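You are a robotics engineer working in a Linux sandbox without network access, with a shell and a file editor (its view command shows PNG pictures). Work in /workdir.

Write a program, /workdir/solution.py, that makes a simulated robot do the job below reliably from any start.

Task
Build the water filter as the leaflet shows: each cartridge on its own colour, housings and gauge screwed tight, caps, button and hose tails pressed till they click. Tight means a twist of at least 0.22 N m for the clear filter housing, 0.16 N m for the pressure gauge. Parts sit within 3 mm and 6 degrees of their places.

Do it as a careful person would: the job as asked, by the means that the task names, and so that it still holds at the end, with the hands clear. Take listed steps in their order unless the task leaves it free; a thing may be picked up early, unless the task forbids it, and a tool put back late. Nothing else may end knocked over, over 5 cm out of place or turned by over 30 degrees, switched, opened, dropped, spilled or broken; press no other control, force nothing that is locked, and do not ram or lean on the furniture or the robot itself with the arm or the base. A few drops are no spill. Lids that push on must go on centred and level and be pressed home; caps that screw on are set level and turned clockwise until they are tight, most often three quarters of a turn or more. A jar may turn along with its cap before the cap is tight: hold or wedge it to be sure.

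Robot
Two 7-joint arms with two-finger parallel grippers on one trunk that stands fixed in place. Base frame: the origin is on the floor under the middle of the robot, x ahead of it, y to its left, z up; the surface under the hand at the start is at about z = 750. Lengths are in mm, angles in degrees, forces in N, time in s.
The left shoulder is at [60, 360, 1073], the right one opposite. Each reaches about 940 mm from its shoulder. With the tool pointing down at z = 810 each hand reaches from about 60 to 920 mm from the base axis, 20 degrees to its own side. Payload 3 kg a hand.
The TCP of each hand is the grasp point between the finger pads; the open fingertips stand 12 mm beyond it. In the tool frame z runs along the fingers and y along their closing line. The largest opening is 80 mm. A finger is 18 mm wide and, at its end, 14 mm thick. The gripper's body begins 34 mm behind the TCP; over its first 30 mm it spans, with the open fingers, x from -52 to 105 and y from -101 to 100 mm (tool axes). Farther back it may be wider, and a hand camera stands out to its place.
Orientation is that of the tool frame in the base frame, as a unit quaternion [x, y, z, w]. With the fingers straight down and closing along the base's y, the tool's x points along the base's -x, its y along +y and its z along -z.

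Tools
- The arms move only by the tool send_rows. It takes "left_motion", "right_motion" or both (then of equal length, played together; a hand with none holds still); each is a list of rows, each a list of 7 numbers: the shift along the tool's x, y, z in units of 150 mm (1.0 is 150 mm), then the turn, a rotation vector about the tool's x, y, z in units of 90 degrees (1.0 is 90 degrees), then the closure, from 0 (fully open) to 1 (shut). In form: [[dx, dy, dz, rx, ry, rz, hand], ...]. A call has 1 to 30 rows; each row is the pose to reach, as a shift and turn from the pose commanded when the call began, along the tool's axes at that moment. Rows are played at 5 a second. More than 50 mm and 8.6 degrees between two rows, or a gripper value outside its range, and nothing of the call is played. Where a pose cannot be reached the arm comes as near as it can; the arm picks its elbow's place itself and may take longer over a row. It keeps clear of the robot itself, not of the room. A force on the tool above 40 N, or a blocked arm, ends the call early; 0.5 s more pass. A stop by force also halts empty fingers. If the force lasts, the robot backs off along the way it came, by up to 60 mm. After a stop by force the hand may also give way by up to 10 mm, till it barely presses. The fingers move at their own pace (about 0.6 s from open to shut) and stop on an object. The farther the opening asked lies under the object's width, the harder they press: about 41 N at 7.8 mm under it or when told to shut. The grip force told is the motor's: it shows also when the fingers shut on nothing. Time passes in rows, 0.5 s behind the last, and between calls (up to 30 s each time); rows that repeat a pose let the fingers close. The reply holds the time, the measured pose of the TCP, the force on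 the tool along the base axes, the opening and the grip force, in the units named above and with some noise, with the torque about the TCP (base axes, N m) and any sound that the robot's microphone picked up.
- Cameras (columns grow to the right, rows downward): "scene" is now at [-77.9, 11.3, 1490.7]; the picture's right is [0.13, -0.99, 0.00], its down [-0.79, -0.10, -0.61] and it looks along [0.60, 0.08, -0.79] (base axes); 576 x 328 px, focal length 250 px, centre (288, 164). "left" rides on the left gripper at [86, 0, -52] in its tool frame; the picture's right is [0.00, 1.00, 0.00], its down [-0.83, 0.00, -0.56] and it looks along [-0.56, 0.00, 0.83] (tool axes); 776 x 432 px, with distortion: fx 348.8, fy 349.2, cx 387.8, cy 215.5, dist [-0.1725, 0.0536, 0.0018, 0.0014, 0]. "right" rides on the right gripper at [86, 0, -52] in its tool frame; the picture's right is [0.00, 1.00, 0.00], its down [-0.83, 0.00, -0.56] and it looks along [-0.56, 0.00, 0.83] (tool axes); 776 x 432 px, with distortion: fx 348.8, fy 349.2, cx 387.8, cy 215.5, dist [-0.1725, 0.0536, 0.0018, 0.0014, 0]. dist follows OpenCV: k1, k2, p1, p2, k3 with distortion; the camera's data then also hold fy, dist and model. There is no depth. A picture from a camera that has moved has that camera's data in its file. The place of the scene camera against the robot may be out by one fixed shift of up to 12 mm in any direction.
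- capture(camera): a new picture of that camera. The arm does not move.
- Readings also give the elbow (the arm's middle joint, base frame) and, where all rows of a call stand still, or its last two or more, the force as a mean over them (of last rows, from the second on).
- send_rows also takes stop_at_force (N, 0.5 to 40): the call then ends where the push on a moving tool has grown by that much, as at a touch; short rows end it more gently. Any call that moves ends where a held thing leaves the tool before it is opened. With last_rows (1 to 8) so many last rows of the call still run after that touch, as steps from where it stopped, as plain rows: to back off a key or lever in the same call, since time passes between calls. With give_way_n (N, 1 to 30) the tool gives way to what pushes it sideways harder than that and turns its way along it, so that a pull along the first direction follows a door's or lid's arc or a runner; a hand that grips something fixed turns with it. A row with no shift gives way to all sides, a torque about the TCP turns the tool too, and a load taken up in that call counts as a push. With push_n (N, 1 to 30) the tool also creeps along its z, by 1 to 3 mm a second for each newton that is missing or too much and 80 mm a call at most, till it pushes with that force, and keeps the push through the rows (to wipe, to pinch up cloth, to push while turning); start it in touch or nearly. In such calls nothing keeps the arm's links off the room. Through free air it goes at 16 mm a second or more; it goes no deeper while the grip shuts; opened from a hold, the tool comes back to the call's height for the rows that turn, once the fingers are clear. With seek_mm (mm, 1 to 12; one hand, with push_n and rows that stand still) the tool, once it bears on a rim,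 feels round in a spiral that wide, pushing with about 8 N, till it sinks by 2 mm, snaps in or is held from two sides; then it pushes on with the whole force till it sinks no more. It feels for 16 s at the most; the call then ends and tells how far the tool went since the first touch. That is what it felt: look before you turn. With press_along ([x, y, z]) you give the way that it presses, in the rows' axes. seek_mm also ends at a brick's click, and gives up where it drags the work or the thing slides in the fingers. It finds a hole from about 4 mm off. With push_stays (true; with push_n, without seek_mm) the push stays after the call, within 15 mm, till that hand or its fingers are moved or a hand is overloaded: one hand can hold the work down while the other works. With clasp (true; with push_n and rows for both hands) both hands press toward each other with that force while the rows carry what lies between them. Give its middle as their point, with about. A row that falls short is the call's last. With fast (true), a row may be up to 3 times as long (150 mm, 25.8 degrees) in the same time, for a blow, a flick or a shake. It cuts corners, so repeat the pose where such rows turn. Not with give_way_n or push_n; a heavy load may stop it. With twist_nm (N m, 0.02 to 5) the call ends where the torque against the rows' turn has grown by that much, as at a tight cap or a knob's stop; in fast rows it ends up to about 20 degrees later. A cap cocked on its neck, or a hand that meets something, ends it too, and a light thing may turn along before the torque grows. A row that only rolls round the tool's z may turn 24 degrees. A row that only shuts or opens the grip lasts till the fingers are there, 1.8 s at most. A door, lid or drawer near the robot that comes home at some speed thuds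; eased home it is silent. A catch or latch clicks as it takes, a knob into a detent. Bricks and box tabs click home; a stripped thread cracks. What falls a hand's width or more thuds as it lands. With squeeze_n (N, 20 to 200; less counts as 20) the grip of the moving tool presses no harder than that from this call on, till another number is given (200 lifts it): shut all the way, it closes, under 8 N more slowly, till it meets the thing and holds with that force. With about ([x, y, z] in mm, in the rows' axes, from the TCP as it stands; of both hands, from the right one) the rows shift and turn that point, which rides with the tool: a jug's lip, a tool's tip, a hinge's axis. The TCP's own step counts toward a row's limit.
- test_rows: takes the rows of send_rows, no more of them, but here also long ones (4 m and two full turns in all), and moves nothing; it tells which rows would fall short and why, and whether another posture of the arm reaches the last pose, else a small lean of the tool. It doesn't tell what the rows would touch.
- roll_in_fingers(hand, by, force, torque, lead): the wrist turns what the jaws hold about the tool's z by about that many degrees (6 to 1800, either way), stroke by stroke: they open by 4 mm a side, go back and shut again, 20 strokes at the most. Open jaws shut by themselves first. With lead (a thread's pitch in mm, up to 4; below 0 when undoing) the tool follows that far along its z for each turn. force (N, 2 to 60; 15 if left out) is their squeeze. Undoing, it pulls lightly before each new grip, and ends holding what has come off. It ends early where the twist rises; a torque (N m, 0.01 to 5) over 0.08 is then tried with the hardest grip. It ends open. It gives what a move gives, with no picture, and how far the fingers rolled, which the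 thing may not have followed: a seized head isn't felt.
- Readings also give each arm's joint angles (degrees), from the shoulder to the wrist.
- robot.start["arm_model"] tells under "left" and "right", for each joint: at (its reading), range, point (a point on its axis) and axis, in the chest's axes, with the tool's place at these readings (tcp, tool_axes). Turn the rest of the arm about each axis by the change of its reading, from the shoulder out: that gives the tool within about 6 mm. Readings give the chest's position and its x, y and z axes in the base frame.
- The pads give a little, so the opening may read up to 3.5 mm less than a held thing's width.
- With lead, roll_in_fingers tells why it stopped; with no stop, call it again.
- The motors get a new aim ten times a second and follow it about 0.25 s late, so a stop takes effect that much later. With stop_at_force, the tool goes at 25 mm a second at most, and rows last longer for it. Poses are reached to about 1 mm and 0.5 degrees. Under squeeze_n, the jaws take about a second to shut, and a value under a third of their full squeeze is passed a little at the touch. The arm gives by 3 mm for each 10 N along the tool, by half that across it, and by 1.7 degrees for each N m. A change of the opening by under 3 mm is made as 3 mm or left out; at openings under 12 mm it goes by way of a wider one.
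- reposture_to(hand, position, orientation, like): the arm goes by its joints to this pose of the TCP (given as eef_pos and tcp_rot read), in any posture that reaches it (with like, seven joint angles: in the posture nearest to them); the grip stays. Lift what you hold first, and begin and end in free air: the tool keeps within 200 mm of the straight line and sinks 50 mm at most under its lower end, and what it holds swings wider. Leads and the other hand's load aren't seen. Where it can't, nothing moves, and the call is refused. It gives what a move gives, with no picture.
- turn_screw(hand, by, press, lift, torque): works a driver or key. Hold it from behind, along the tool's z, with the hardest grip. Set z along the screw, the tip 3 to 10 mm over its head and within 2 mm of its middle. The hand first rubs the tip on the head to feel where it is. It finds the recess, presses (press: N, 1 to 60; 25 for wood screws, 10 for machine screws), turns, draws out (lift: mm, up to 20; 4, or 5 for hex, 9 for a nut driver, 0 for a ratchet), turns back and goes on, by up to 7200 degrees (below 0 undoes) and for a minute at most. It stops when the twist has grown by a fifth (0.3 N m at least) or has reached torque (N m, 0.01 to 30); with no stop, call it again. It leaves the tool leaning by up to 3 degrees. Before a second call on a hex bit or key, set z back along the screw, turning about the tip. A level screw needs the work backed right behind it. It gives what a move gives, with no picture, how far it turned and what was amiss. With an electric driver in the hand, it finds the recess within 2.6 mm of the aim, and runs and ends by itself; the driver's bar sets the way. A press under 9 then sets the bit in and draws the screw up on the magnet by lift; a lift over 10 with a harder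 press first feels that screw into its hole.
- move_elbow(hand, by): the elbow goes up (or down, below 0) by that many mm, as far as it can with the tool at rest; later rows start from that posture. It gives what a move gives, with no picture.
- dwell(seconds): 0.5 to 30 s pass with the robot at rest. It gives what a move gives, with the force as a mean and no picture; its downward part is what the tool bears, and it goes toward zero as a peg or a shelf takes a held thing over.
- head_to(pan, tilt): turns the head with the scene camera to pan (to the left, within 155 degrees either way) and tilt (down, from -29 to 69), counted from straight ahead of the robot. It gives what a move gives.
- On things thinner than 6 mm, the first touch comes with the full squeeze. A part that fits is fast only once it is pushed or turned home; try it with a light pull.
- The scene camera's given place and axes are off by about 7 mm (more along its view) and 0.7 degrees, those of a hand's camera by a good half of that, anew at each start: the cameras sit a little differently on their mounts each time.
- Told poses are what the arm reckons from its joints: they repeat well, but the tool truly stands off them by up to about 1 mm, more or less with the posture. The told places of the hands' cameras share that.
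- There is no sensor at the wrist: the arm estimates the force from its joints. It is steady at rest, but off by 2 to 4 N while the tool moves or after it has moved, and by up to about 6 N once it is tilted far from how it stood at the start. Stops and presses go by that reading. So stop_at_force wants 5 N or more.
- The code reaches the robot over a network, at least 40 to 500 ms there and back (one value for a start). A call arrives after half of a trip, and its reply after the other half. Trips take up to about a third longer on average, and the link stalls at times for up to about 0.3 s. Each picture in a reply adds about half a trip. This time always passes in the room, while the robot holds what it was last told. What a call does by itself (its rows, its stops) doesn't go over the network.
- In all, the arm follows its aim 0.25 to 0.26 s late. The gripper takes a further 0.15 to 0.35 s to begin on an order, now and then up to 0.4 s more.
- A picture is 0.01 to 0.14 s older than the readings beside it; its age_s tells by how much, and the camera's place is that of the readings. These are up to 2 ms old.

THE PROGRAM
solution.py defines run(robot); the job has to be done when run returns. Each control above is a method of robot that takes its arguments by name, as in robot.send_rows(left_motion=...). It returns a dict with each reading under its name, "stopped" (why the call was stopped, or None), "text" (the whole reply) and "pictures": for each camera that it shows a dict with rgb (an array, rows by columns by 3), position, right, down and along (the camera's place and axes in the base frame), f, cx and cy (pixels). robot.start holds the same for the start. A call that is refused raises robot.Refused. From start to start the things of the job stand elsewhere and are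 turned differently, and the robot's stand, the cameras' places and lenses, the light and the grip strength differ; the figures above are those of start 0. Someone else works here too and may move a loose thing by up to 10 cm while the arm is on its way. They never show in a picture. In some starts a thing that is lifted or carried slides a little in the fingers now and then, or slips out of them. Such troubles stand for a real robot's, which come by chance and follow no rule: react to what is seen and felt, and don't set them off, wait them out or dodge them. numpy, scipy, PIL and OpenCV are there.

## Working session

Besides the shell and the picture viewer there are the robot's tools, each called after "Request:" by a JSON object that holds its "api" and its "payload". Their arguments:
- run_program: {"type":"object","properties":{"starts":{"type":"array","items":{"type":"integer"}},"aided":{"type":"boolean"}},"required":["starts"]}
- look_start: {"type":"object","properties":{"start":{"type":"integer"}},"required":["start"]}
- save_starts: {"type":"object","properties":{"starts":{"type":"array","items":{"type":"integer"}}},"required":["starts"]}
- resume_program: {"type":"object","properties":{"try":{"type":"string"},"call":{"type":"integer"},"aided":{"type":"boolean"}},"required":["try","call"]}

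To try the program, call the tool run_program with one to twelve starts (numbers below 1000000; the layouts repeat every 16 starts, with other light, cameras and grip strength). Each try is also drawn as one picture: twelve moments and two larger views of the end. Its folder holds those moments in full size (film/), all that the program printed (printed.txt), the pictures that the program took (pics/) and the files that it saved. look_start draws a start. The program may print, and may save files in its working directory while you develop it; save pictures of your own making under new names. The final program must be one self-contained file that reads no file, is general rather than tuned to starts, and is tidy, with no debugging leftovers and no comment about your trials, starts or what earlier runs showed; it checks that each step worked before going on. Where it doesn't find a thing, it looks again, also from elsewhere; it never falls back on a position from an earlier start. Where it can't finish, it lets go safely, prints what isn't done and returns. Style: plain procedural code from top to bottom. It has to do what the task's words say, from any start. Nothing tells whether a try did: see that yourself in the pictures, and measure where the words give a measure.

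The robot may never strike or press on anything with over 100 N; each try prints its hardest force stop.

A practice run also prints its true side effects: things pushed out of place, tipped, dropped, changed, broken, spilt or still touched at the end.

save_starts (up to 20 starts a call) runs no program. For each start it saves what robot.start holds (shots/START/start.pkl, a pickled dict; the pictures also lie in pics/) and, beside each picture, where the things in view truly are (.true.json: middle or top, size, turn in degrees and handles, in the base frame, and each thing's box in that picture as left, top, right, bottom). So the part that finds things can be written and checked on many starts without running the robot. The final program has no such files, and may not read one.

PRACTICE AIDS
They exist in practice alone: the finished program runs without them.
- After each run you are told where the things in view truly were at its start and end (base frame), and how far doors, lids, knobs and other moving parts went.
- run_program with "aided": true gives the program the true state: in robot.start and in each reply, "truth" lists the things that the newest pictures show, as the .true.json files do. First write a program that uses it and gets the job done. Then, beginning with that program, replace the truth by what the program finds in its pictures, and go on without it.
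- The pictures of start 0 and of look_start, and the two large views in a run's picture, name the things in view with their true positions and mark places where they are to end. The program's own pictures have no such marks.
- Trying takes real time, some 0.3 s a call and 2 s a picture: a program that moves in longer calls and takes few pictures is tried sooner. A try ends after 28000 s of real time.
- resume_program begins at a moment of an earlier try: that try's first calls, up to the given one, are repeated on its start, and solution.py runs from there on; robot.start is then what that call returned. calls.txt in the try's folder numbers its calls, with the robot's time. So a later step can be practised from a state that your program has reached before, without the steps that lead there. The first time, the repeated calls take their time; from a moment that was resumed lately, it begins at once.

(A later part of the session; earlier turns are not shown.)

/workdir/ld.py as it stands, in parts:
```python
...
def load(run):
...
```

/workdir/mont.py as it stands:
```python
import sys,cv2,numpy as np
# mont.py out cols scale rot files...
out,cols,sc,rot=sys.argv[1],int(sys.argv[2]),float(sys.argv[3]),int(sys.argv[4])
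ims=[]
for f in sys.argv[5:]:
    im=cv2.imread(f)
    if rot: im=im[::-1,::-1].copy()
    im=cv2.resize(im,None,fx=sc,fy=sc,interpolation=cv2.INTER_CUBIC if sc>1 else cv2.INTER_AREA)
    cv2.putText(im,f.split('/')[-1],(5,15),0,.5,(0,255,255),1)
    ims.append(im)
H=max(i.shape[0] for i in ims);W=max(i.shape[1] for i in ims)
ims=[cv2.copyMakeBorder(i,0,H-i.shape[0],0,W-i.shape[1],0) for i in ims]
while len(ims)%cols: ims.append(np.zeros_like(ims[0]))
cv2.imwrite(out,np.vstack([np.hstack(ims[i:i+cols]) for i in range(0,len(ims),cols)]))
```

```bash
cd /workdir; cat src/k_mount.py
```

```text
# ---------------------------------------------------------------- mounting parts

# Heights of a part's foot over the base's bottom: seated, surely entered on its seat, and clear of all under it.
SEATS = {"button": (30.5, 36.5, 72), "tail": (30.5, 36.5, 72), "gauge": (30.5, 37.7, 72), "ring": (30.3, 45, 90),
         "cap": (145, 149.5, 180), "housing": (35, 47.5, 175), **{colour: (46, 62.5, 92) for colour in COLOURS}}
CLICKS = ("button", "tail", "cap")
# Threads: pitch (mm), the usual turn till tight (degrees), and the twist to end with (N m).
THREADS = {"gauge": (1.25, 1450, 0.28), "housing": (3.0, 1080, 0.34)}


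def seat_line():
    """The line on which this step's part goes home: its point at the level of the base's bottom, and its direction."""
    kind, place = S["step"]
    follow()
    if kind == "cap":
        cartridge = things_of(place)[0]
        return cartridge["p"] - cartridge["rot"][:, 2] * BOSS_TOP, cartridge["rot"][:, 2]
    return S["base"]["p"] + S["base"]["rot"] @ (*{**PEGS, **BOSSES}[place], 0), S["base"]["rot"][:, 2]


def foot_height(part):
    point, axis = seat_line()
    return float((part["p"] - point) @ axis)


def off_line(part):
    point, axis = seat_line()
    return float(np.linalg.norm(np.cross(part["p"] - point, axis)))


def seat_taken():
    """The part, not yet fast, that has entered on this step's seat."""
    kind = S["step"][0]
    (seat, entered, _), slack = SEATS[kind], 4 * (kind == "ring")
    return next((part for part in things_of(kind) if part["on"] != "base" and seat - 8 < foot_height(part) < entered + 2 + slack
                 and off_line(part) < 4 + slack and tilt_of(part) < 30), None)


def put_home(part, higher=0.0):
    point, axis = seat_line()
    part.update(p=point + axis * (SEATS[part["kind"]][0] + higher), rot=swing(UP, axis))


def see_on_seat(part, views):
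    """Fit a part on this step's seat, at home, higher up or, if it is a ring, hanging aslant. Tells whether it is there."""
    kind, axis = part["kind"], seat_line()[1]
    put_home(part)
    starts = [(part["p"] + axis * z, part["rot"]) for z in np.arange(5, SEATS[kind][1] - SEATS[kind][0] + 2, 5)]
    starts += [(part["p"] + axis * 8, turn(heading(yaw), 17) @ part["rot"]) for yaw in YAWS[::4] if kind == "ring"]
    return refit(part, views, (0.8, 0.8, 2, 3, 3, 0.1), starts=starts, least=0.3, reaches=(6, 4, 3, 2))


def find_on_seat(views):
    part = new_thing(S["step"][0], np.zeros(3), np.eye(3))
    put_home(part)
    if see_on_seat(part, best_views(part, views)) and (part["evidence"] > 0 or part["kind"] != "housing"):
        S["things"].append(part)


def over_seat(local, height, rot):
    """The tool's pose, near this attitude, that holds a part on its seat's line at this height."""
    point, axis = seat_line()
    rot = swing(rot @ local[1][:, 2], axis) @ rot
    return point + axis * height - rot @ local[0], rot


def mounting(hand):
    """The cheapest attitude for this hand at the seat. For a thread it is the start of a stroke of so many degrees."""
    kind = S["step"][0]
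    local, (seat, _, clear) = held(hand)["local"] if held(hand) else (UP * END_GRIP[kind][1], DOWN), SEATS[kind]
    p, rot = (np.array(column) for column in zip(*(over_seat(local, seat + 14 * (kind == "ring"), tool_down(yaw)) for yaw in YAWS)))
    cost, blocker = rate(hand, p, rot, [], obstacles([held(hand), seat_taken()]), clear - seat)
    plans = []
    for steps in (9, 7, 5, 3) if kind in THREADS else (0,):
        for first in range(len(YAWS)):
            worst = max(range(first - steps, first + 1), key=lambda k: cost[k])
            effort = angle_of(rot[first] @ tool_pose(hand)[1].T) / 120 + (30 / steps if steps else 0)
            plans.append(dict(hand=hand, cost=cost[worst] + effort, blocker=blocker[worst], rot=tool_down(YAWS[first]), stroke=15.0 * steps))
    return min(plans, key=lambda plan: plan["cost"])


def sight(hand):
    """Look where the seat is and how the part sits in the fingers."""
    (kind, place), view = S["step"], look(hand)
    if not refit(S["base"], [view], (3, 3, 0.3, 0.2, 0.2, 1.5), least=0.23, reaches=(12, 8, 5, 3, 2)):
        raise Trouble("the base is not where it was")
    follow()
    if kind == "cap":
        refit(things_of(place)[0], [view], (1, 1, 0.3, 0.7, 0.7, 0.1))
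        attach(things_of(place)[0], "base")
    if held(hand):
        check_hold(hand, view, (0.7, 0.7, 1, 3, 3, 0.3) if kind == "ring" else (0.7, 0.3, 1.5, 0.2, 1.5, 0.2))
    return view


def push(hand, force, **options):
    """Push along the fingers. Beyond 30 N, the most that can be asked for, a short step against the arm's spring adds to it."""
    if force > 30:
        send_rows(hand, [((0, 0, 1.6), (0, 0, 0), 0)] * 3)
    else:
        send(hand, [aimed_pose(hand)] * 5, push_n=force, **options)


def lay_ring(hand, rot):
    """Drop the held ring round its boss. The inner finger keeps wide of the spigot till the last moment."""
    ring, (_, entered, clear) = held(hand), SEATS["ring"]
    at = lambda height, wide: over_seat((ring["local"][0] * (1, wide, 0) + UP * 15.5, DOWN), height, rot)
    travel(hand, *at(clear, 1.17))
    for pose in ((entered + 7, 1.17), (entered, 1)):
        sight(hand)
        if feel_to(hand, *at(*pose)) > 3:
            raise Trouble("the ring meets something on its way down")
    note_height(ring)  #DEV


def engage(hand, rot):
    """Bring the held part over its seat and onto it. If it lands on the rim, feel for the way in."""
    part = held(hand)
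    seat, entered, clear = SEATS[part["kind"]]
    travel(hand, *over_seat(part["local"], clear, rot))
    sight(hand)
    if feel_to(hand, *over_seat(part["local"], entered + 9, rot)) > 8:
        raise Trouble(f"the {part['kind']} meets something on its way down")
    for _ in range(3):
        sight(hand)
        feel_to(hand, *over_seat(part["local"], seat, rot), step=2)
        note_height(part)  #DEV
        if foot_height(part) > entered:
            push(hand, 9, seek_mm=4)
            note_height(part)  #DEV
        if foot_height(part) <= entered and off_line(part) < 5.5 or S["clicked"]:
            return
        back_off(hand, max(entered + 9 - foot_height(part), 8))
    raise Trouble(f"the {part['kind']} does not go onto its seat")


def regrip(hand, part, rot, level):
    """Bring the open fingers square to a part that stands on its seat at this height, and shut them."""
    width, height = END_GRIP[part["kind"]]
    move(hand, *over_seat((UP * height, DOWN), level, rot))
    put_home(part, level - SEATS[part["kind"]][0])
    seize(hand, part, width)


def press(hand, rot):
    """Press the held part home till it clicks; a cartridge has no click. A new hold takes the side load off it."""
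    part = held(hand)
    seat = SEATS[part["kind"]][0]
    for forces in ((9, 15), (15, 22, 27, 30, 34, 38)):
        if len(forces) > 2:
            loosen(hand, 9)
            regrip(hand, part, rot, max(foot_height(part), seat + 1))
        for force in forces:
            push(hand, force)
            note_height(part)  #DEV
            if S["clicked"] or part["kind"] in COLOURS and foot_height(part) < seat + 2:
                return


def turned(pose, point, axis, degrees):
    """The pose turned clockwise about a line."""
    spin = turn(axis, -degrees)
    return point + spin @ (pose[0] - point), spin @ pose[1]


def screw(hand, rot, stroke):
    """Turn the held part down its thread stroke by stroke, then tighten it in small steps to a measured twist."""
    part, (point, axis) = held(hand), seat_line()
    kind = part["kind"]
    (pitch, usual, tight), width, seat = THREADS[kind], END_GRIP[kind][0], SEATS[kind][0]
    level, total, snug = min(foot_height(part), seat + pitch * usual / 360), 0.0, False
    twist = lambda: reading(hand, "ft_torque") @ axis
    while total < 1.7 * usual:
        start, free = aimed_pose(hand), twist()
        stopped = False
        if snug:
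            for step in range(20):
                send_rows(hand, [((0, 0, 2 * (step == 0)), (0, 0, 2), 0)])
                if twist() - free > tight + 0.1:
                    break
        else:
            stopped = send(hand, [turned(start, point, axis, angle) for angle in np.arange(7.5, stroke + 1, 7.5)], push_n=6, twist_nm=0.45)
        went, loaded = (rotvec(start[1].T @ tool_pose(hand)[1])[2] + 90) % 360 - 90, twist()
        total += max(went, 20)
        level = max(level - pitch * went / 360, foot_height(part), seat)
        part["on"] = None
        grip(hand, width + 12)
        say("stroke", kind, "went", went, "total", total, "level", level, foot_height(part), "snug", snug, "twist", loaded - twist(), loaded - free)  #DEV
        if snug and loaded - twist() > tight:
            return
        snug = loaded - twist() > 0.1 if snug else stopped
        send_rows(hand, [((0, 0, -4), (0, 0, -angle), width + 12) for angle in np.linspace(0, went, int(abs(went) / 23) + 2)])
        regrip(hand, part, rot, level)
    raise Trouble(f"the {kind} does not get tight")


def seated(part):
    """Whether the part, as it was last seen, sits at its place."""
    point, axis = seat_line()
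    say("seated", part["kind"], part["p"] - point - axis * SEATS[part["kind"]][0], angle_between(part["rot"][:, 2], axis))  #DEV
    return np.linalg.norm(part["p"] - point - axis * SEATS[part["kind"]][0]) < 3 and angle_between(part["rot"][:, 2], axis) < 6


def flatten_ring(hand, ring):
    """Bring a ring that hangs on its boss down: gather its low side in, wipe its high side off the boss, and press both."""
    point, axis = seat_line()
    slope, rots = (ring["rot"][:, 2] - axis) * (1, 1, 0), np.array([tool_down(yaw) for yaw in YAWS])
    cost = rate(hand, np.tile(point + axis * (SLAB + 15.5), (len(rots), 1)), rots, finger_boxes(68), obstacles([ring, S["base"]]))[0]
    rot = rots[(cost - 20 * np.abs(rots[:, :, 1] @ unit(slope)) + angle_of(rots @ tool_pose(hand)[1].T) / 90).argmin()]
    S["gap"][hand], at = 68, lambda height: (point + axis * height, rot)
    travel(hand, *at(SLAB + 60))
    feel_to(hand, *at(SLAB + 15.5), step=3)
    grip(hand, 54)
    grip(hand, 62)
    move(hand, *at(BOSS_TOP + 26))
    grip(hand, 36)
    feel_to(hand, *at(BOSS_TOP + 14.2), step=3)
    grip(hand, 47)
    feel_to(hand, *at(SLAB + 17.5), step=3)
    back_off(hand, HOVER)


def fasten(part, plan):
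    """Bring a part that is on its seat home, take the hand away and check the result."""
    hand, kind = plan["hand"], part["kind"]
    if kind in THREADS:
        screw(hand, plan["rot"], plan["stroke"])
        back_off(hand, HOVER)
    elif held(hand):
        if kind != "ring":
            press(hand, plan["rot"])
        let_go(hand)
    if kind in CLICKS:
        if not S["clicked"]:
            raise Trouble(f"the {kind} does not click")
    else:
        for attempt in range(3):
            if not see_on_seat(part, [sight(hand)]):
                back_off(hand, 50)
                if not see_on_seat(part, [sight(hand)]):
                    forget(part)
                    raise Trouble(f"the {kind} is not seen on its seat")
            if seated(part):
                break
            if kind != "ring" or attempt == 2:
                raise Trouble(f"the {kind} does not sit at its place")
            flatten_ring(hand, part)
    if kind not in COLOURS:
        put_home(part)
    attach(part, "base")


def mount(hand):
    """Mount the held part."""
    part, plan = held(hand), mounting(hand)
    if plan["cost"] >= BLOCKED:
        raise Trouble(f"the hand has no room at the seat of the {part['kind']}")
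    park(OTHER[hand])
    S["clicked"] = False
    (lay_ring if part["kind"] == "ring" else engage)(hand, plan["rot"])
    fasten(part, plan)


def finish(part, plan):
    """Take a new hold of a part that is already on its seat, and bring it home."""
    hand, (width, height) = plan["hand"], END_GRIP[part["kind"]]
    park(OTHER[hand])
    S["gap"][hand] = width + 15
    at = lambda higher: over_seat((UP * height, DOWN), max(foot_height(part), SEATS[part["kind"]][0]) + higher, plan["rot"])
    travel(hand, *at(HOVER))
    if part["kind"] != "ring":
        see_on_seat(part, [sight(hand)])
        if feel_to(hand, *at(0)) > 4:
            raise Trouble(f"the fingers do not get down beside the {part['kind']}")
        seize(hand, part, width)
    fasten(part, plan)
```

```bash
cd /workdir; P=runs/031_start289/pics; python3 mont.py v/a.png 2 0.9 1 $P/306_right.png $P/312_right.png $P/321_left.png $P/325_left.png $P/346_left.png $P/354_left.png $P/369_left.png $P/496_left.png
```

```text
(no output)
```

View /workdir/v/a.png

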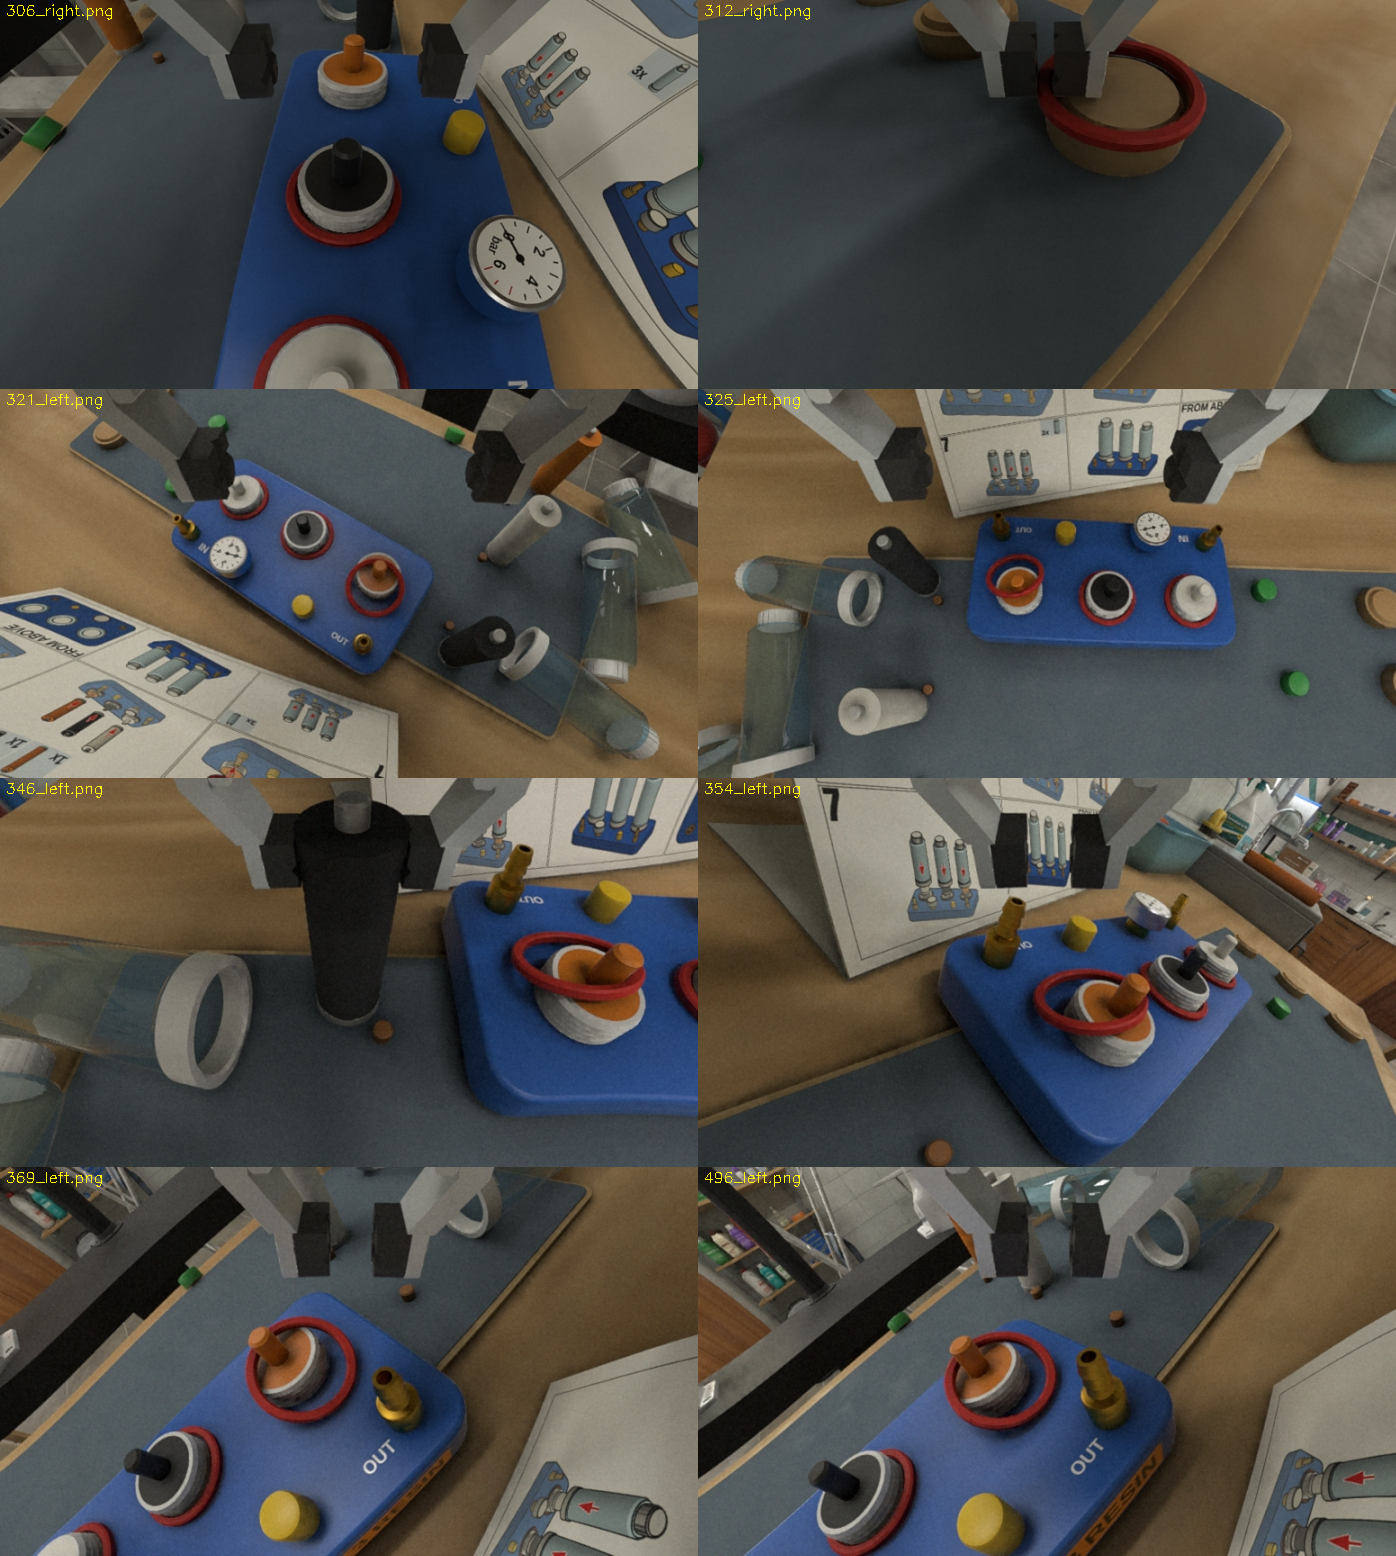

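View /workdir/runs/031_start291/film.png

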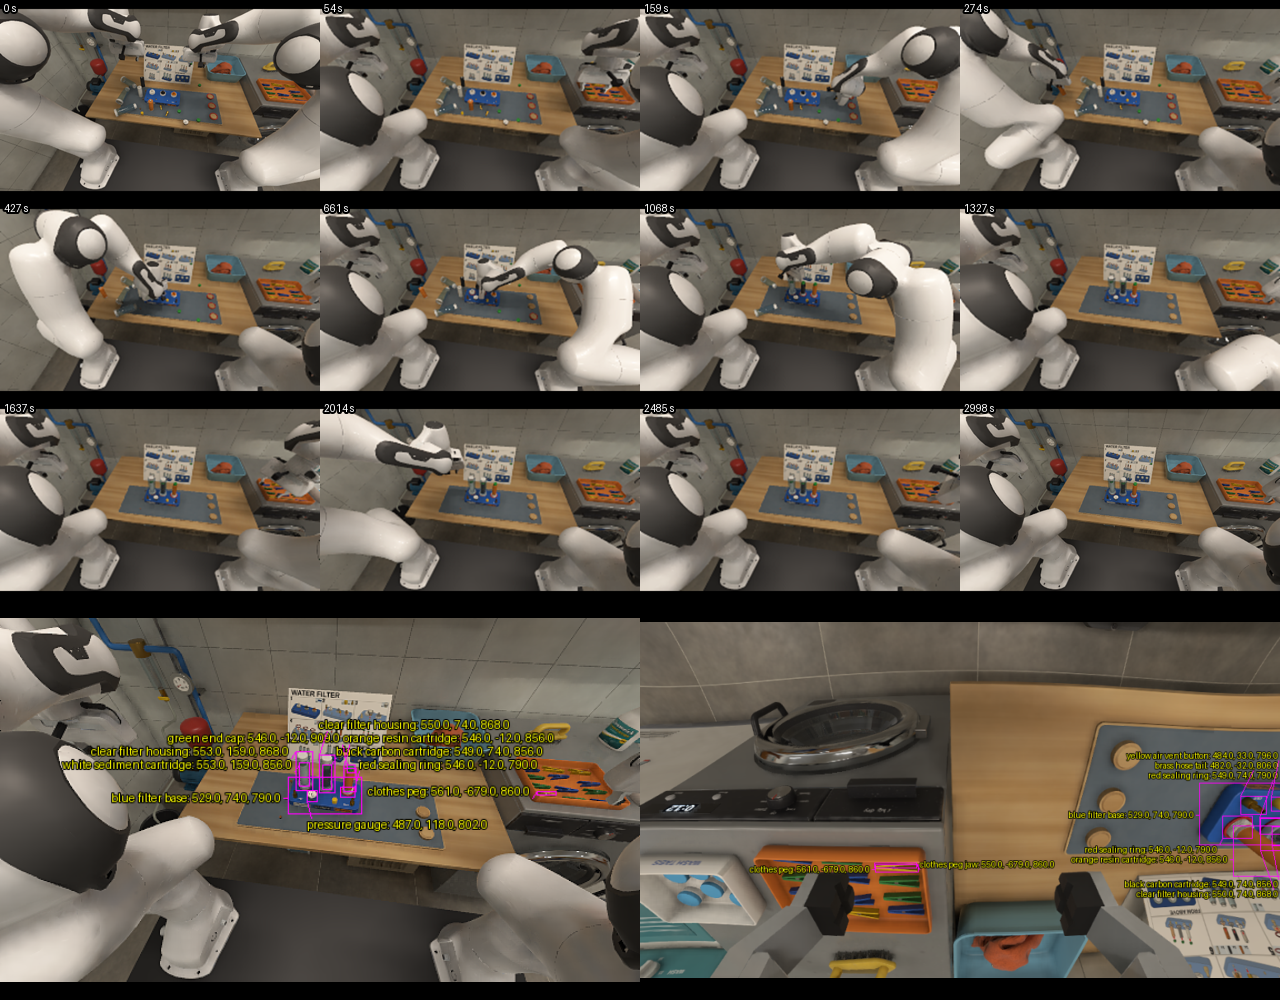

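```bash
cd /workdir; ls runs/031_start291/pics | grep png | tr '\n' ' ' | cut -c1-3000; echo; sed -n 590,680p runs/031_start291/calls.txt | tr '\n' ';'; cat runs/031_start291/pics/*_left.json | head -c 600
```

```text
000_left.png 000_right.png 000_scene.png 005_left.png 008_left.png 010_left.png 013_left.png 016_left.png 018_left.png 021_left.png 023_left.png 029_right.png 031_right.png 034_right.png 036_right.png 039_right.png 041_right.png 044_right.png 046_right.png 049_right.png 052_right.png 057_right.png 059_right.png 068_right.png 071_right.png 082_right.png 085_right.png 091_left.png 094_left.png 099_left.png 1000_right.png 1004_right.png 1006_right.png 1008_right.png 1012_left.png 1014_left.png 1016_left.png 1018_left.png 1020_left.png 1022_left.png 1025_left.png 1027_left.png 1031_right.png 1033_right.png 1035_right.png 1037_right.png 1039_right.png 1041_right.png 1044_right.png 1046_right.png 1050_right.png 1052_right.png 1054_right.png 1058_left.png 105_left.png 1060_left.png 1062_left.png 1064_left.png 1066_left.png 1068_left.png 1071_left.png 1073_left.png 1077_right.png 1079_right.png 1081_right.png 1083_right.png 1085_right.png 1087_right.png 108_left.png 1090_right.png 1092_right.png 1096_right.png 1098_right.png 1100_right.png 1103_left.png 1105_left.png 1107_left.png 1109_left.png 1111_left.png 1113_left.png 1116_left.png 1119_left.png 1123_right.png 1125_right.png 1127_right.png 1129_right.png 1131_right.png 1133_right.png 1136_right.png 1139_right.png 1144_right.png 1146_right.png 1148_right.png 1151_left.png 1153_left.png 1155_left.png 1157_left.png 1159_left.png 1161_left.png 1163_left.png 1165_left.png 1169_right.png 1171_right.png 1173_right.png 1175_right.png 1177_right.png 1179_right.png 1181_right.png 1183_right.png 1187_right.png 1189_right.png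 1191_right.png 1195_left.png 1197_left.png 1199_left.png 1201_left.png 1203_left.png 1205_left.png 1207_left.png 1209_left.png 1213_right.png 1215_right.png 1217_right.png 1219_right.png 1221_right.png 1223_right.png 1225_right.png 1227_right.png 124_left.png 127_left.png 136_left.png 140_left.png 153_right.png 156_right.png 161_left.png 163_left.png 168_left.png 173_left.png 175_left.png 190_left.png 194_left.png 197_left.png 199_left.png 268_left.png 278_right.png 282_right.png 285_right.png 287_right.png 293_right.png 304_right.png 308_right.png 312_right.png 315_right.png 317_right.png 322_right.png 335_right.png 338_right.png 343_right.png 347_right.png 349_right.png 354_right.png 357_left.png 360_left.png 363_left.png 365_left.png 372_left.png 374_left.png 377_left.png 380_left.png 382_left.png 388_left.png 391_left.png 394_left.png 398_left.png 400_left.png 406_left.png 410_right.png 413_right.png 416_right.png 418_right.png 426_right.png 429_right.png 432_right.png 435_right.png 447_left.png 450_left.png 453_left.png 455_left.png 464_left.png 467_left.png 472_right.png 474_right.png 480_right.png 485_right.png 487_right.png 540_right.png 544_left.png 547_left.png 551_right.png 553_right.png 559_right.png 564_right.png 566_right.png 619_right.png 628_left.png 631_left.png 637_right.png 639_right.png 641_right.png 647_left.png 649_left.png 651_left.png 653_left.png 655_left.png 657_le

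590 1327.4 s send_rows;591 1328.4 s send_rows;592 1334.2 s reposture_to;593 1340.0 s send_rows;594 1340.2 s capture;595 1344.0 s send_rows;596 1344.2 s capture;597 1347.3 s send_rows;598 1347.5 s capture;599 1352.0 s send_rows;600 1352.2 s capture;601 1357.9 s send_rows;602 1358.1 s capture;603 1362.0 s send_rows;604 1362.2 s capture;605 1366.0 s send_rows;606 1366.1 s capture;607 1369.7 s send_rows;608 1369.8 s capture;609 1373.0 s send_rows;610 1378.1 s send_rows;611 1378.3 s capture;612 1382.0 s send_rows;613 1382.2 s capture;614 1385.3 s send_rows;615 1385.5 s capture;616 1390.0 s send_rows;617 1390.2 s capture;618 1395.8 s send_rows;619 1395.9 s capture;620 1399.7 s send_rows;621 1399.9 s capture;622 1403.6 s send_rows;623 1403.8 s capture;624 1407.3 s send_rows;625 1407.5 s capture;626 1424.1 s send_rows;627 1429.3 s send_rows;628 1429.5 s capture;629 1432.8 s send_rows;630 1432.9 s capture;631 1436.2 s send_rows;632 1436.3 s capture;633 1441.6 s send_rows;634 1447.0 s send_rows;635 1447.1 s capture;636 1450.9 s send_rows;637 1451.0 s capture;638 1454.3 s send_rows;639 1454.5 s capture;640 1461.5 s send_rows;641 1465.6 s send_rows;642 1465.8 s capture;643 1472.8 s send_rows;644 1476.3 s send_rows;645 1476.5 s capture;646 1479.9 s send_rows;647 1480.0 s capture;648 1484.0 s send_rows;649 1484.1 s capture;650 1487.7 s send_rows;651 1487.9 s capture;652 1490.6 s send_rows;653 1492.7 s reposture_to;654 1497.9 s send_rows;655 1498.1 s capture;656 1501.8 s send_rows;657 1502.1 s capture;658 1505.4 s send_rows;659 1505.5 s capture;660 1512.4 s send_rows;661 1516.5 s send_rows;662 1516.7 s capture;663 1523.6 s send_rows;664 1527.1 s send_rows;665 1527.2 s capture;666 1530.6 s send_rows;667 1530.8 s capture;668 1534.7 s send_rows;669 1534.8 s capture;670 1538.4 s send_rows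;671 1538.6 s capture;672 1555.2 s send_rows;673 1560.1 s send_rows;674 1560.3 s capture;675 1563.5 s send_rows;676 1563.7 s capture;677 1566.9 s send_rows;678 1567.1 s capture;679 1572.4 s send_rows;680 1574.5 s reposture_to;{"position": [467.8, 286.1, 1129.2], "right": [0.0035, 1.0, -0.0003], "down": [0.8273, -0.0028, 0.5617], "along": [0.5617, -0.0022, -0.8273], "f": 348.8, "cx": 387.8, "cy": 215.5, "fy": 349.2, "dist": [-0.1725, 0.0536, 0.0018, 0.0014, 0], "model": "radial", "age_s": 0.022}{"position": [498.2, 48.2, 1121.6], "right": [-0.4988, 0.8667, -0.0002], "down": [0.7919, 0.4558, 0.4064], "along": [0.3523, 0.2026, -0.9137], "f": 348.8, "cx": 387.8, "cy": 215.5, "fy": 349.2, "dist": [-0.1725, 0.0536, 0.0018, 0.0014, 0], "model": "radial", "age_s": 0.022}{"position": [531.4, 403.9, 1127.8], "right": [-0.170
```

```bash
cd /workdir; P=runs/031_start291/pics; python3 mont.py v/a.png 3 0.6 1 $P/628_left.png $P/631_left.png $P/637_right.png $P/639_right.png $P/641_right.png $P/647_left.png $P/649_left.png $P/651_left.png $P/653_left.png; for n in 628_left 631_left 637_right 639_right 641_right 647_left; do python3 -c "
import json;d=json.load(open('$P/$n.json'));print('$n',d['position'],d['along'])"; done; sed -n 560,590p runs/031_start291/calls.txt | tr '\n' ';'; cat src/h_clear.py
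```

```text
628_left [333.6, 374.3, 896.7] [0.3034, -0.476, -0.8255]
631_left [330.3, 370.4, 837.1] [0.3033, -0.4712, -0.8283]
637_right [300.4, 188.5, 1079.7] [0.2998, 0.0778, -0.9508]
639_right [400.9, 108.8, 1079.5] [-0.0029, 0.313, -0.9498]
641_right [503.6, 186.7, 1080.1] [-0.3011, 0.078, -0.9504]
647_left [535.8, 5.5, 1121.4] [0.2588, 0.3101, -0.9148]
560 1247.8 s send_rows;561 1248.9 s send_rows;562 1249.9 s send_rows;563 1251.9 s send_rows;564 1252.8 s send_rows;565 1254.3 s send_rows;566 1255.9 s send_rows;567 1256.1 s capture;568 1263.8 s send_rows;569 1264.7 s send_rows;570 1265.5 s send_rows;571 1266.4 s send_rows;572 1269.1 s reposture_to;573 1272.7 s send_rows;574 1274.5 s reposture_to;575 1278.8 s send_rows;576 1279.0 s capture;577 1283.3 s send_rows;578 1285.1 s send_rows;579 1285.2 s capture;580 1287.1 s send_rows;581 1290.7 s send_rows;582 1293.7 s send_rows;583 1298.0 s send_rows;584 1305.8 s send_rows;585 1306.0 s capture;586 1310.2 s send_rows;587 1310.4 s capture;588 1314.7 s send_rows;589 1314.8 s capture;590 1327.4 s send_rows;

# ---------------------------------------------------------------- keeping clear

# The hand's body, the box on its back, the camera and the wrist: lower and upper corners in the tool's axes.
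HAND_BOXES = [((-24, -102, -60), (24, 102, -34)), ((-32, -102, -100), (32, 102, -60)), ((-52, -14, -82), (-28, 14, -42)),
              ((20, -16, -98), (110, 16, -48)), ((-52, -52, -240), (52, 52, -100))]
WRIST = 235.0       # how far the wrist is behind the TCP
FAR = 30.0          # gaps wider than this are all alike
BLOCKED = 100.0     # the cost of a pose for each loose thing that has to be moved out of its way
SHELF_Z = 1380.0    # the underside of the shelf over the back of the bench


def filled(low, high, step):
    """Points all through a box."""
    sides = [np.linspace(a, b, int(np.ceil((b - a) / step)) + 1) for a, b in zip(low, high)]
    return np.stack(np.meshgrid(*sides), -1).reshape(-1, 3)


def skin(thing):
    """Points on the thing's outside."""
    tubes, boxes = solids([thing], True)
    points = [p + filled((*low[:2], high[2]), high, 12) @ rot.T for _, p, rot, low, high in boxes]
    for _, foot, axis, _, outer, length in tubes:
        rim = outer * heading(np.linspace(0, 360, int(8 + outer / 2), endpoint=False)) @ frame(axis, [0.6, 0.7, 0.1]).T
        points += [foot + axis * z + rim for z in np.linspace(0, length, int(length / 12) + 2)] + [foot + axis * length + rim / 2]
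    return np.concatenate(points)


def obstacles(ignore=()):
    """Points on all that stands about, each lot with its thing if that is a loose part, else with None."""
    follow()
    lots = [(thing if thing["on"] is None and thing["kind"] in END_GRIP else None, skin(thing))
            for thing in S["things"] if not any(thing is other for other in ignore)]
    lots += [(None, p + filled((*low[:2], high[2]), high, 14) @ rot.T) for _, p, rot, low, high in S["leaflet"]]
    return lots + [(None, points) for points in S["fixtures"]]


def load_boxes(hand):
    """A box round what the hand holds, in the tool's axes."""
    if not held(hand):
        return []
    points = skin(new_thing(held(hand)["kind"], *held(hand)["local"]))
    return [(points.min(0), points.max(0))]


def moving_boxes(hand):
    return HAND_BOXES + finger_boxes(max(S["gap"][hand], reading(hand, "opening"))) + load_boxes(hand)


def gaps(points, boxes, p, rot):
    """For each pose of the tool, the gap between its boxes and the points."""
    low, high = np.array(boxes, float).transpose(1, 0, 2)
    points = points[((points > p.min(0) - 300) & (points < p.max(0) + 300)).all(1)]
    local = (points - p[:, None]) @ rot
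    pose, point = np.nonzero(((local > low.min(0) - FAR) & (local < high.max(0) + FAR)).all(-1))
    near, gap = local[pose, point][:, None], np.full(len(p), FAR)
    np.minimum.at(gap, pose, np.linalg.norm(np.maximum(np.maximum(low - near, near - high), 0), axis=-1).min(1))
    return gap


def underside(boxes, rot):
    """For each attitude of the tool, the height of its boxes' lowest corner over the TCP."""
    return (np.array(boxes, float) * rot[:, None, None, 2]).min(2).sum(-1).min(-1)


def meets_shelf(p, rot):
    """For each pose of the tool, whether the wrist would come too near the shelf."""
    wrist = p - WRIST * rot[:, :, 2]
    return (wrist[:, 0] + 80 > S["shelf"]) & (wrist[:, 2] + 80 > SHELF_Z)


def rate(hand, p, rot, boxes, lots, approach=60.0):
    """The cost of each pose, reached along the fingers (infinite if it can't be), and the loose thing in its way."""
    q, awkward = postures(hand, np.concatenate([p, p - approach * rot[:, :, 2]]), np.concatenate([rot, rot]))
    wrist = forward(hand, q[:len(p)])[2][:, 5]
    cost = awkward.reshape(2, -1).max(0) + (np.clip(-SIDE[hand] * wrist[:, 1] - 200, 0, 220) / 30) ** 2
    cost += 40 * (np.linalg.norm(from_shoulder(OTHER[hand], p - (WRIST + approach) * rot[:, :, 2]), axis=1) < 215)
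    cost[(p[:, 2] + underside(HAND_BOXES, rot) < MAT_Z + 4) | (wrist[:, 2] < MAT_Z + 80) | meets_shelf(p - approach * rot[:, :, 2], rot)] = np.inf
    swept, blocker = [(np.subtract(low, (0, 0, approach)), high) for low, high in boxes + HAND_BOXES], [None] * len(p)
    for thing, points in lots:
        gap = np.minimum(gaps(points, swept, p, rot), np.linalg.norm(points[::3] - wrist[:, None], axis=2).min(1) - 75)
        close = gap < (3 if thing or S["failures"] < 3 else 0.3)
        cost += np.where(close, BLOCKED if thing else np.inf, (np.maximum(20 - gap, 0) / 5) ** 2)
        blocker = [thing if hit else before for hit, before in zip(close, blocker)]
    return cost, blocker


def way_across(hand, p, rot, limit):
    """Poses from the hand's own to this one, turning as the joints would: straight, but for keeping x under the limit
    and keeping wide of the shoulder."""
    (p0, rot0), ends = aimed_pose(hand), (reading(hand, "joint angles"), postures(hand, p, rot)[0][0])
    places, attitudes, _, _ = forward(hand, np.linspace(*ends, 21))
    if np.linalg.norm(places[-1] - p) > 5 or angle_of(attitudes[-1] @ rot.T) > 1.5:
        raise Trouble(f"the {hand} hand does not reach {p.round()}")
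    between = np.linspace(*np.minimum([p0, p], (limit, np.inf, np.inf)), 12)
    outward = from_shoulder(hand, between)
    far = np.linalg.norm(outward, axis=1, keepdims=True)
    corners = np.vstack([p0, between + unit(outward) * np.maximum(np.minimum(np.linspace(far[0], far[-1], 12), 480) - far, 0), p])
    lengths = np.r_[0, np.linalg.norm(np.diff(corners, axis=0), axis=1).cumsum()]
    spin = 20 * angle_of(attitudes[1:] @ attitudes[:-1].transpose(0, 2, 1)).max()
    count = int(max(lengths[-1] / (25 if held(hand) else 40), spin / 7)) + 2
    attitudes = forward(hand, np.linspace(*ends, count))[1]
    attitudes[0], attitudes[-1] = rot0, rot
    return np.stack([np.interp(np.linspace(0, lengths[-1], count), lengths, side) for side in corners.T], 1), attitudes


def clear_way(hand, p, rot, limit):
    """The way across, raised over all things. Loads go low, unless a part that is not found may stand anywhere."""
    (places, attitudes), boxes = way_across(hand, p, rot, limit), moving_boxes(hand)
    points = np.concatenate([np.zeros((1, 3))] + [points for _, points in obstacles([held(hand)])])
    high = np.linalg.norm((places[-1] - places[0])[:2]) > 60 and (not held(hand) or missing())
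    needed = np.maximum(places[:, 2], MAT_Z + (175 if high else 20) - underside(boxes, attitudes))
    count = np.arange(len(places))
    ramp = 20 * np.maximum(np.abs(count - count[:, None]) - 2, 0)
    while True:
        places[:, 2] = (needed - ramp).max(1)
        close = gaps(points, boxes, places, attitudes) < 18
        if not close.any():
            return places, attitudes
        needed[close] = places[close, 2] + 15


def go_across(hand, p, rot):
    """Go up as far as is needed, across, in front of the shelf if need be, and down. Tells whether the hand got there."""
    start, ways = aimed_pose(hand), []
    for limit in (np.inf, 650, 550, 450):
        ways.append(clear_way(hand, p, rot, limit))
        if not meets_shelf(*ways[-1]).any():
            break
    across, step = list(zip(*min(ways, key=lambda way: meets_shelf(*way).sum()))), 25 if held(hand) else 40
    poses = [start] + line(start, across[0], step) + across + across[-1:] + line(across[-1], (p, rot), step) + [(p, rot)]
    if send(hand, poses[1:]) and any(word in (S["reading"]["stopped"] or "") for word in ("blocked", "force")):
        reached = np.argmin([np.linalg.norm(place - tool_pose(hand)[0]) for place, _ in poses])
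        send(hand, line(aimed_pose(hand), poses[max(reached - 2, 0)], 15))
        raise Trouble(f"the {hand} arm met something on its way")
    return arrived(hand, p, rot)


def travel(hand, p, rot):
    """Go to a pose. An arm that falls short takes a new posture high over the front of the bench and goes on from there."""
    if not go_across(hand, p, rot):
        (x, y, z), attitude = aimed_pose(hand)
        high = 1010 - underside(moving_boxes(hand), np.array([attitude, DOWN])).min()
        for corner in ((x, y, max(z, 1040)), (min(x, 480), y, max(z, 1040)), (min(x, 480), y, max(z, high))):
            send(hand, line(aimed_pose(hand), (np.array(corner), attitude), 25))
        go_by_joints(hand, np.array([480, 300 * SIDE[hand], high]), DOWN)
        if not go_across(hand, p, rot):
            raise Trouble(f"the {hand} hand does not get to {p.round()}")


def park(hand):
    """Take the hand out of the way of the other arm, and give its own arm an easy posture."""
    p = np.array([300, 580 * SIDE[hand], 1120])
    if not arrived(hand, p, DOWN):
        travel(hand, p, DOWN)
        if np.abs(reading(hand, "joint angles") - postures(hand, p, DOWN)[0][0]).max() > 15:
            go_by_joints(hand, p, DOWN)
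```

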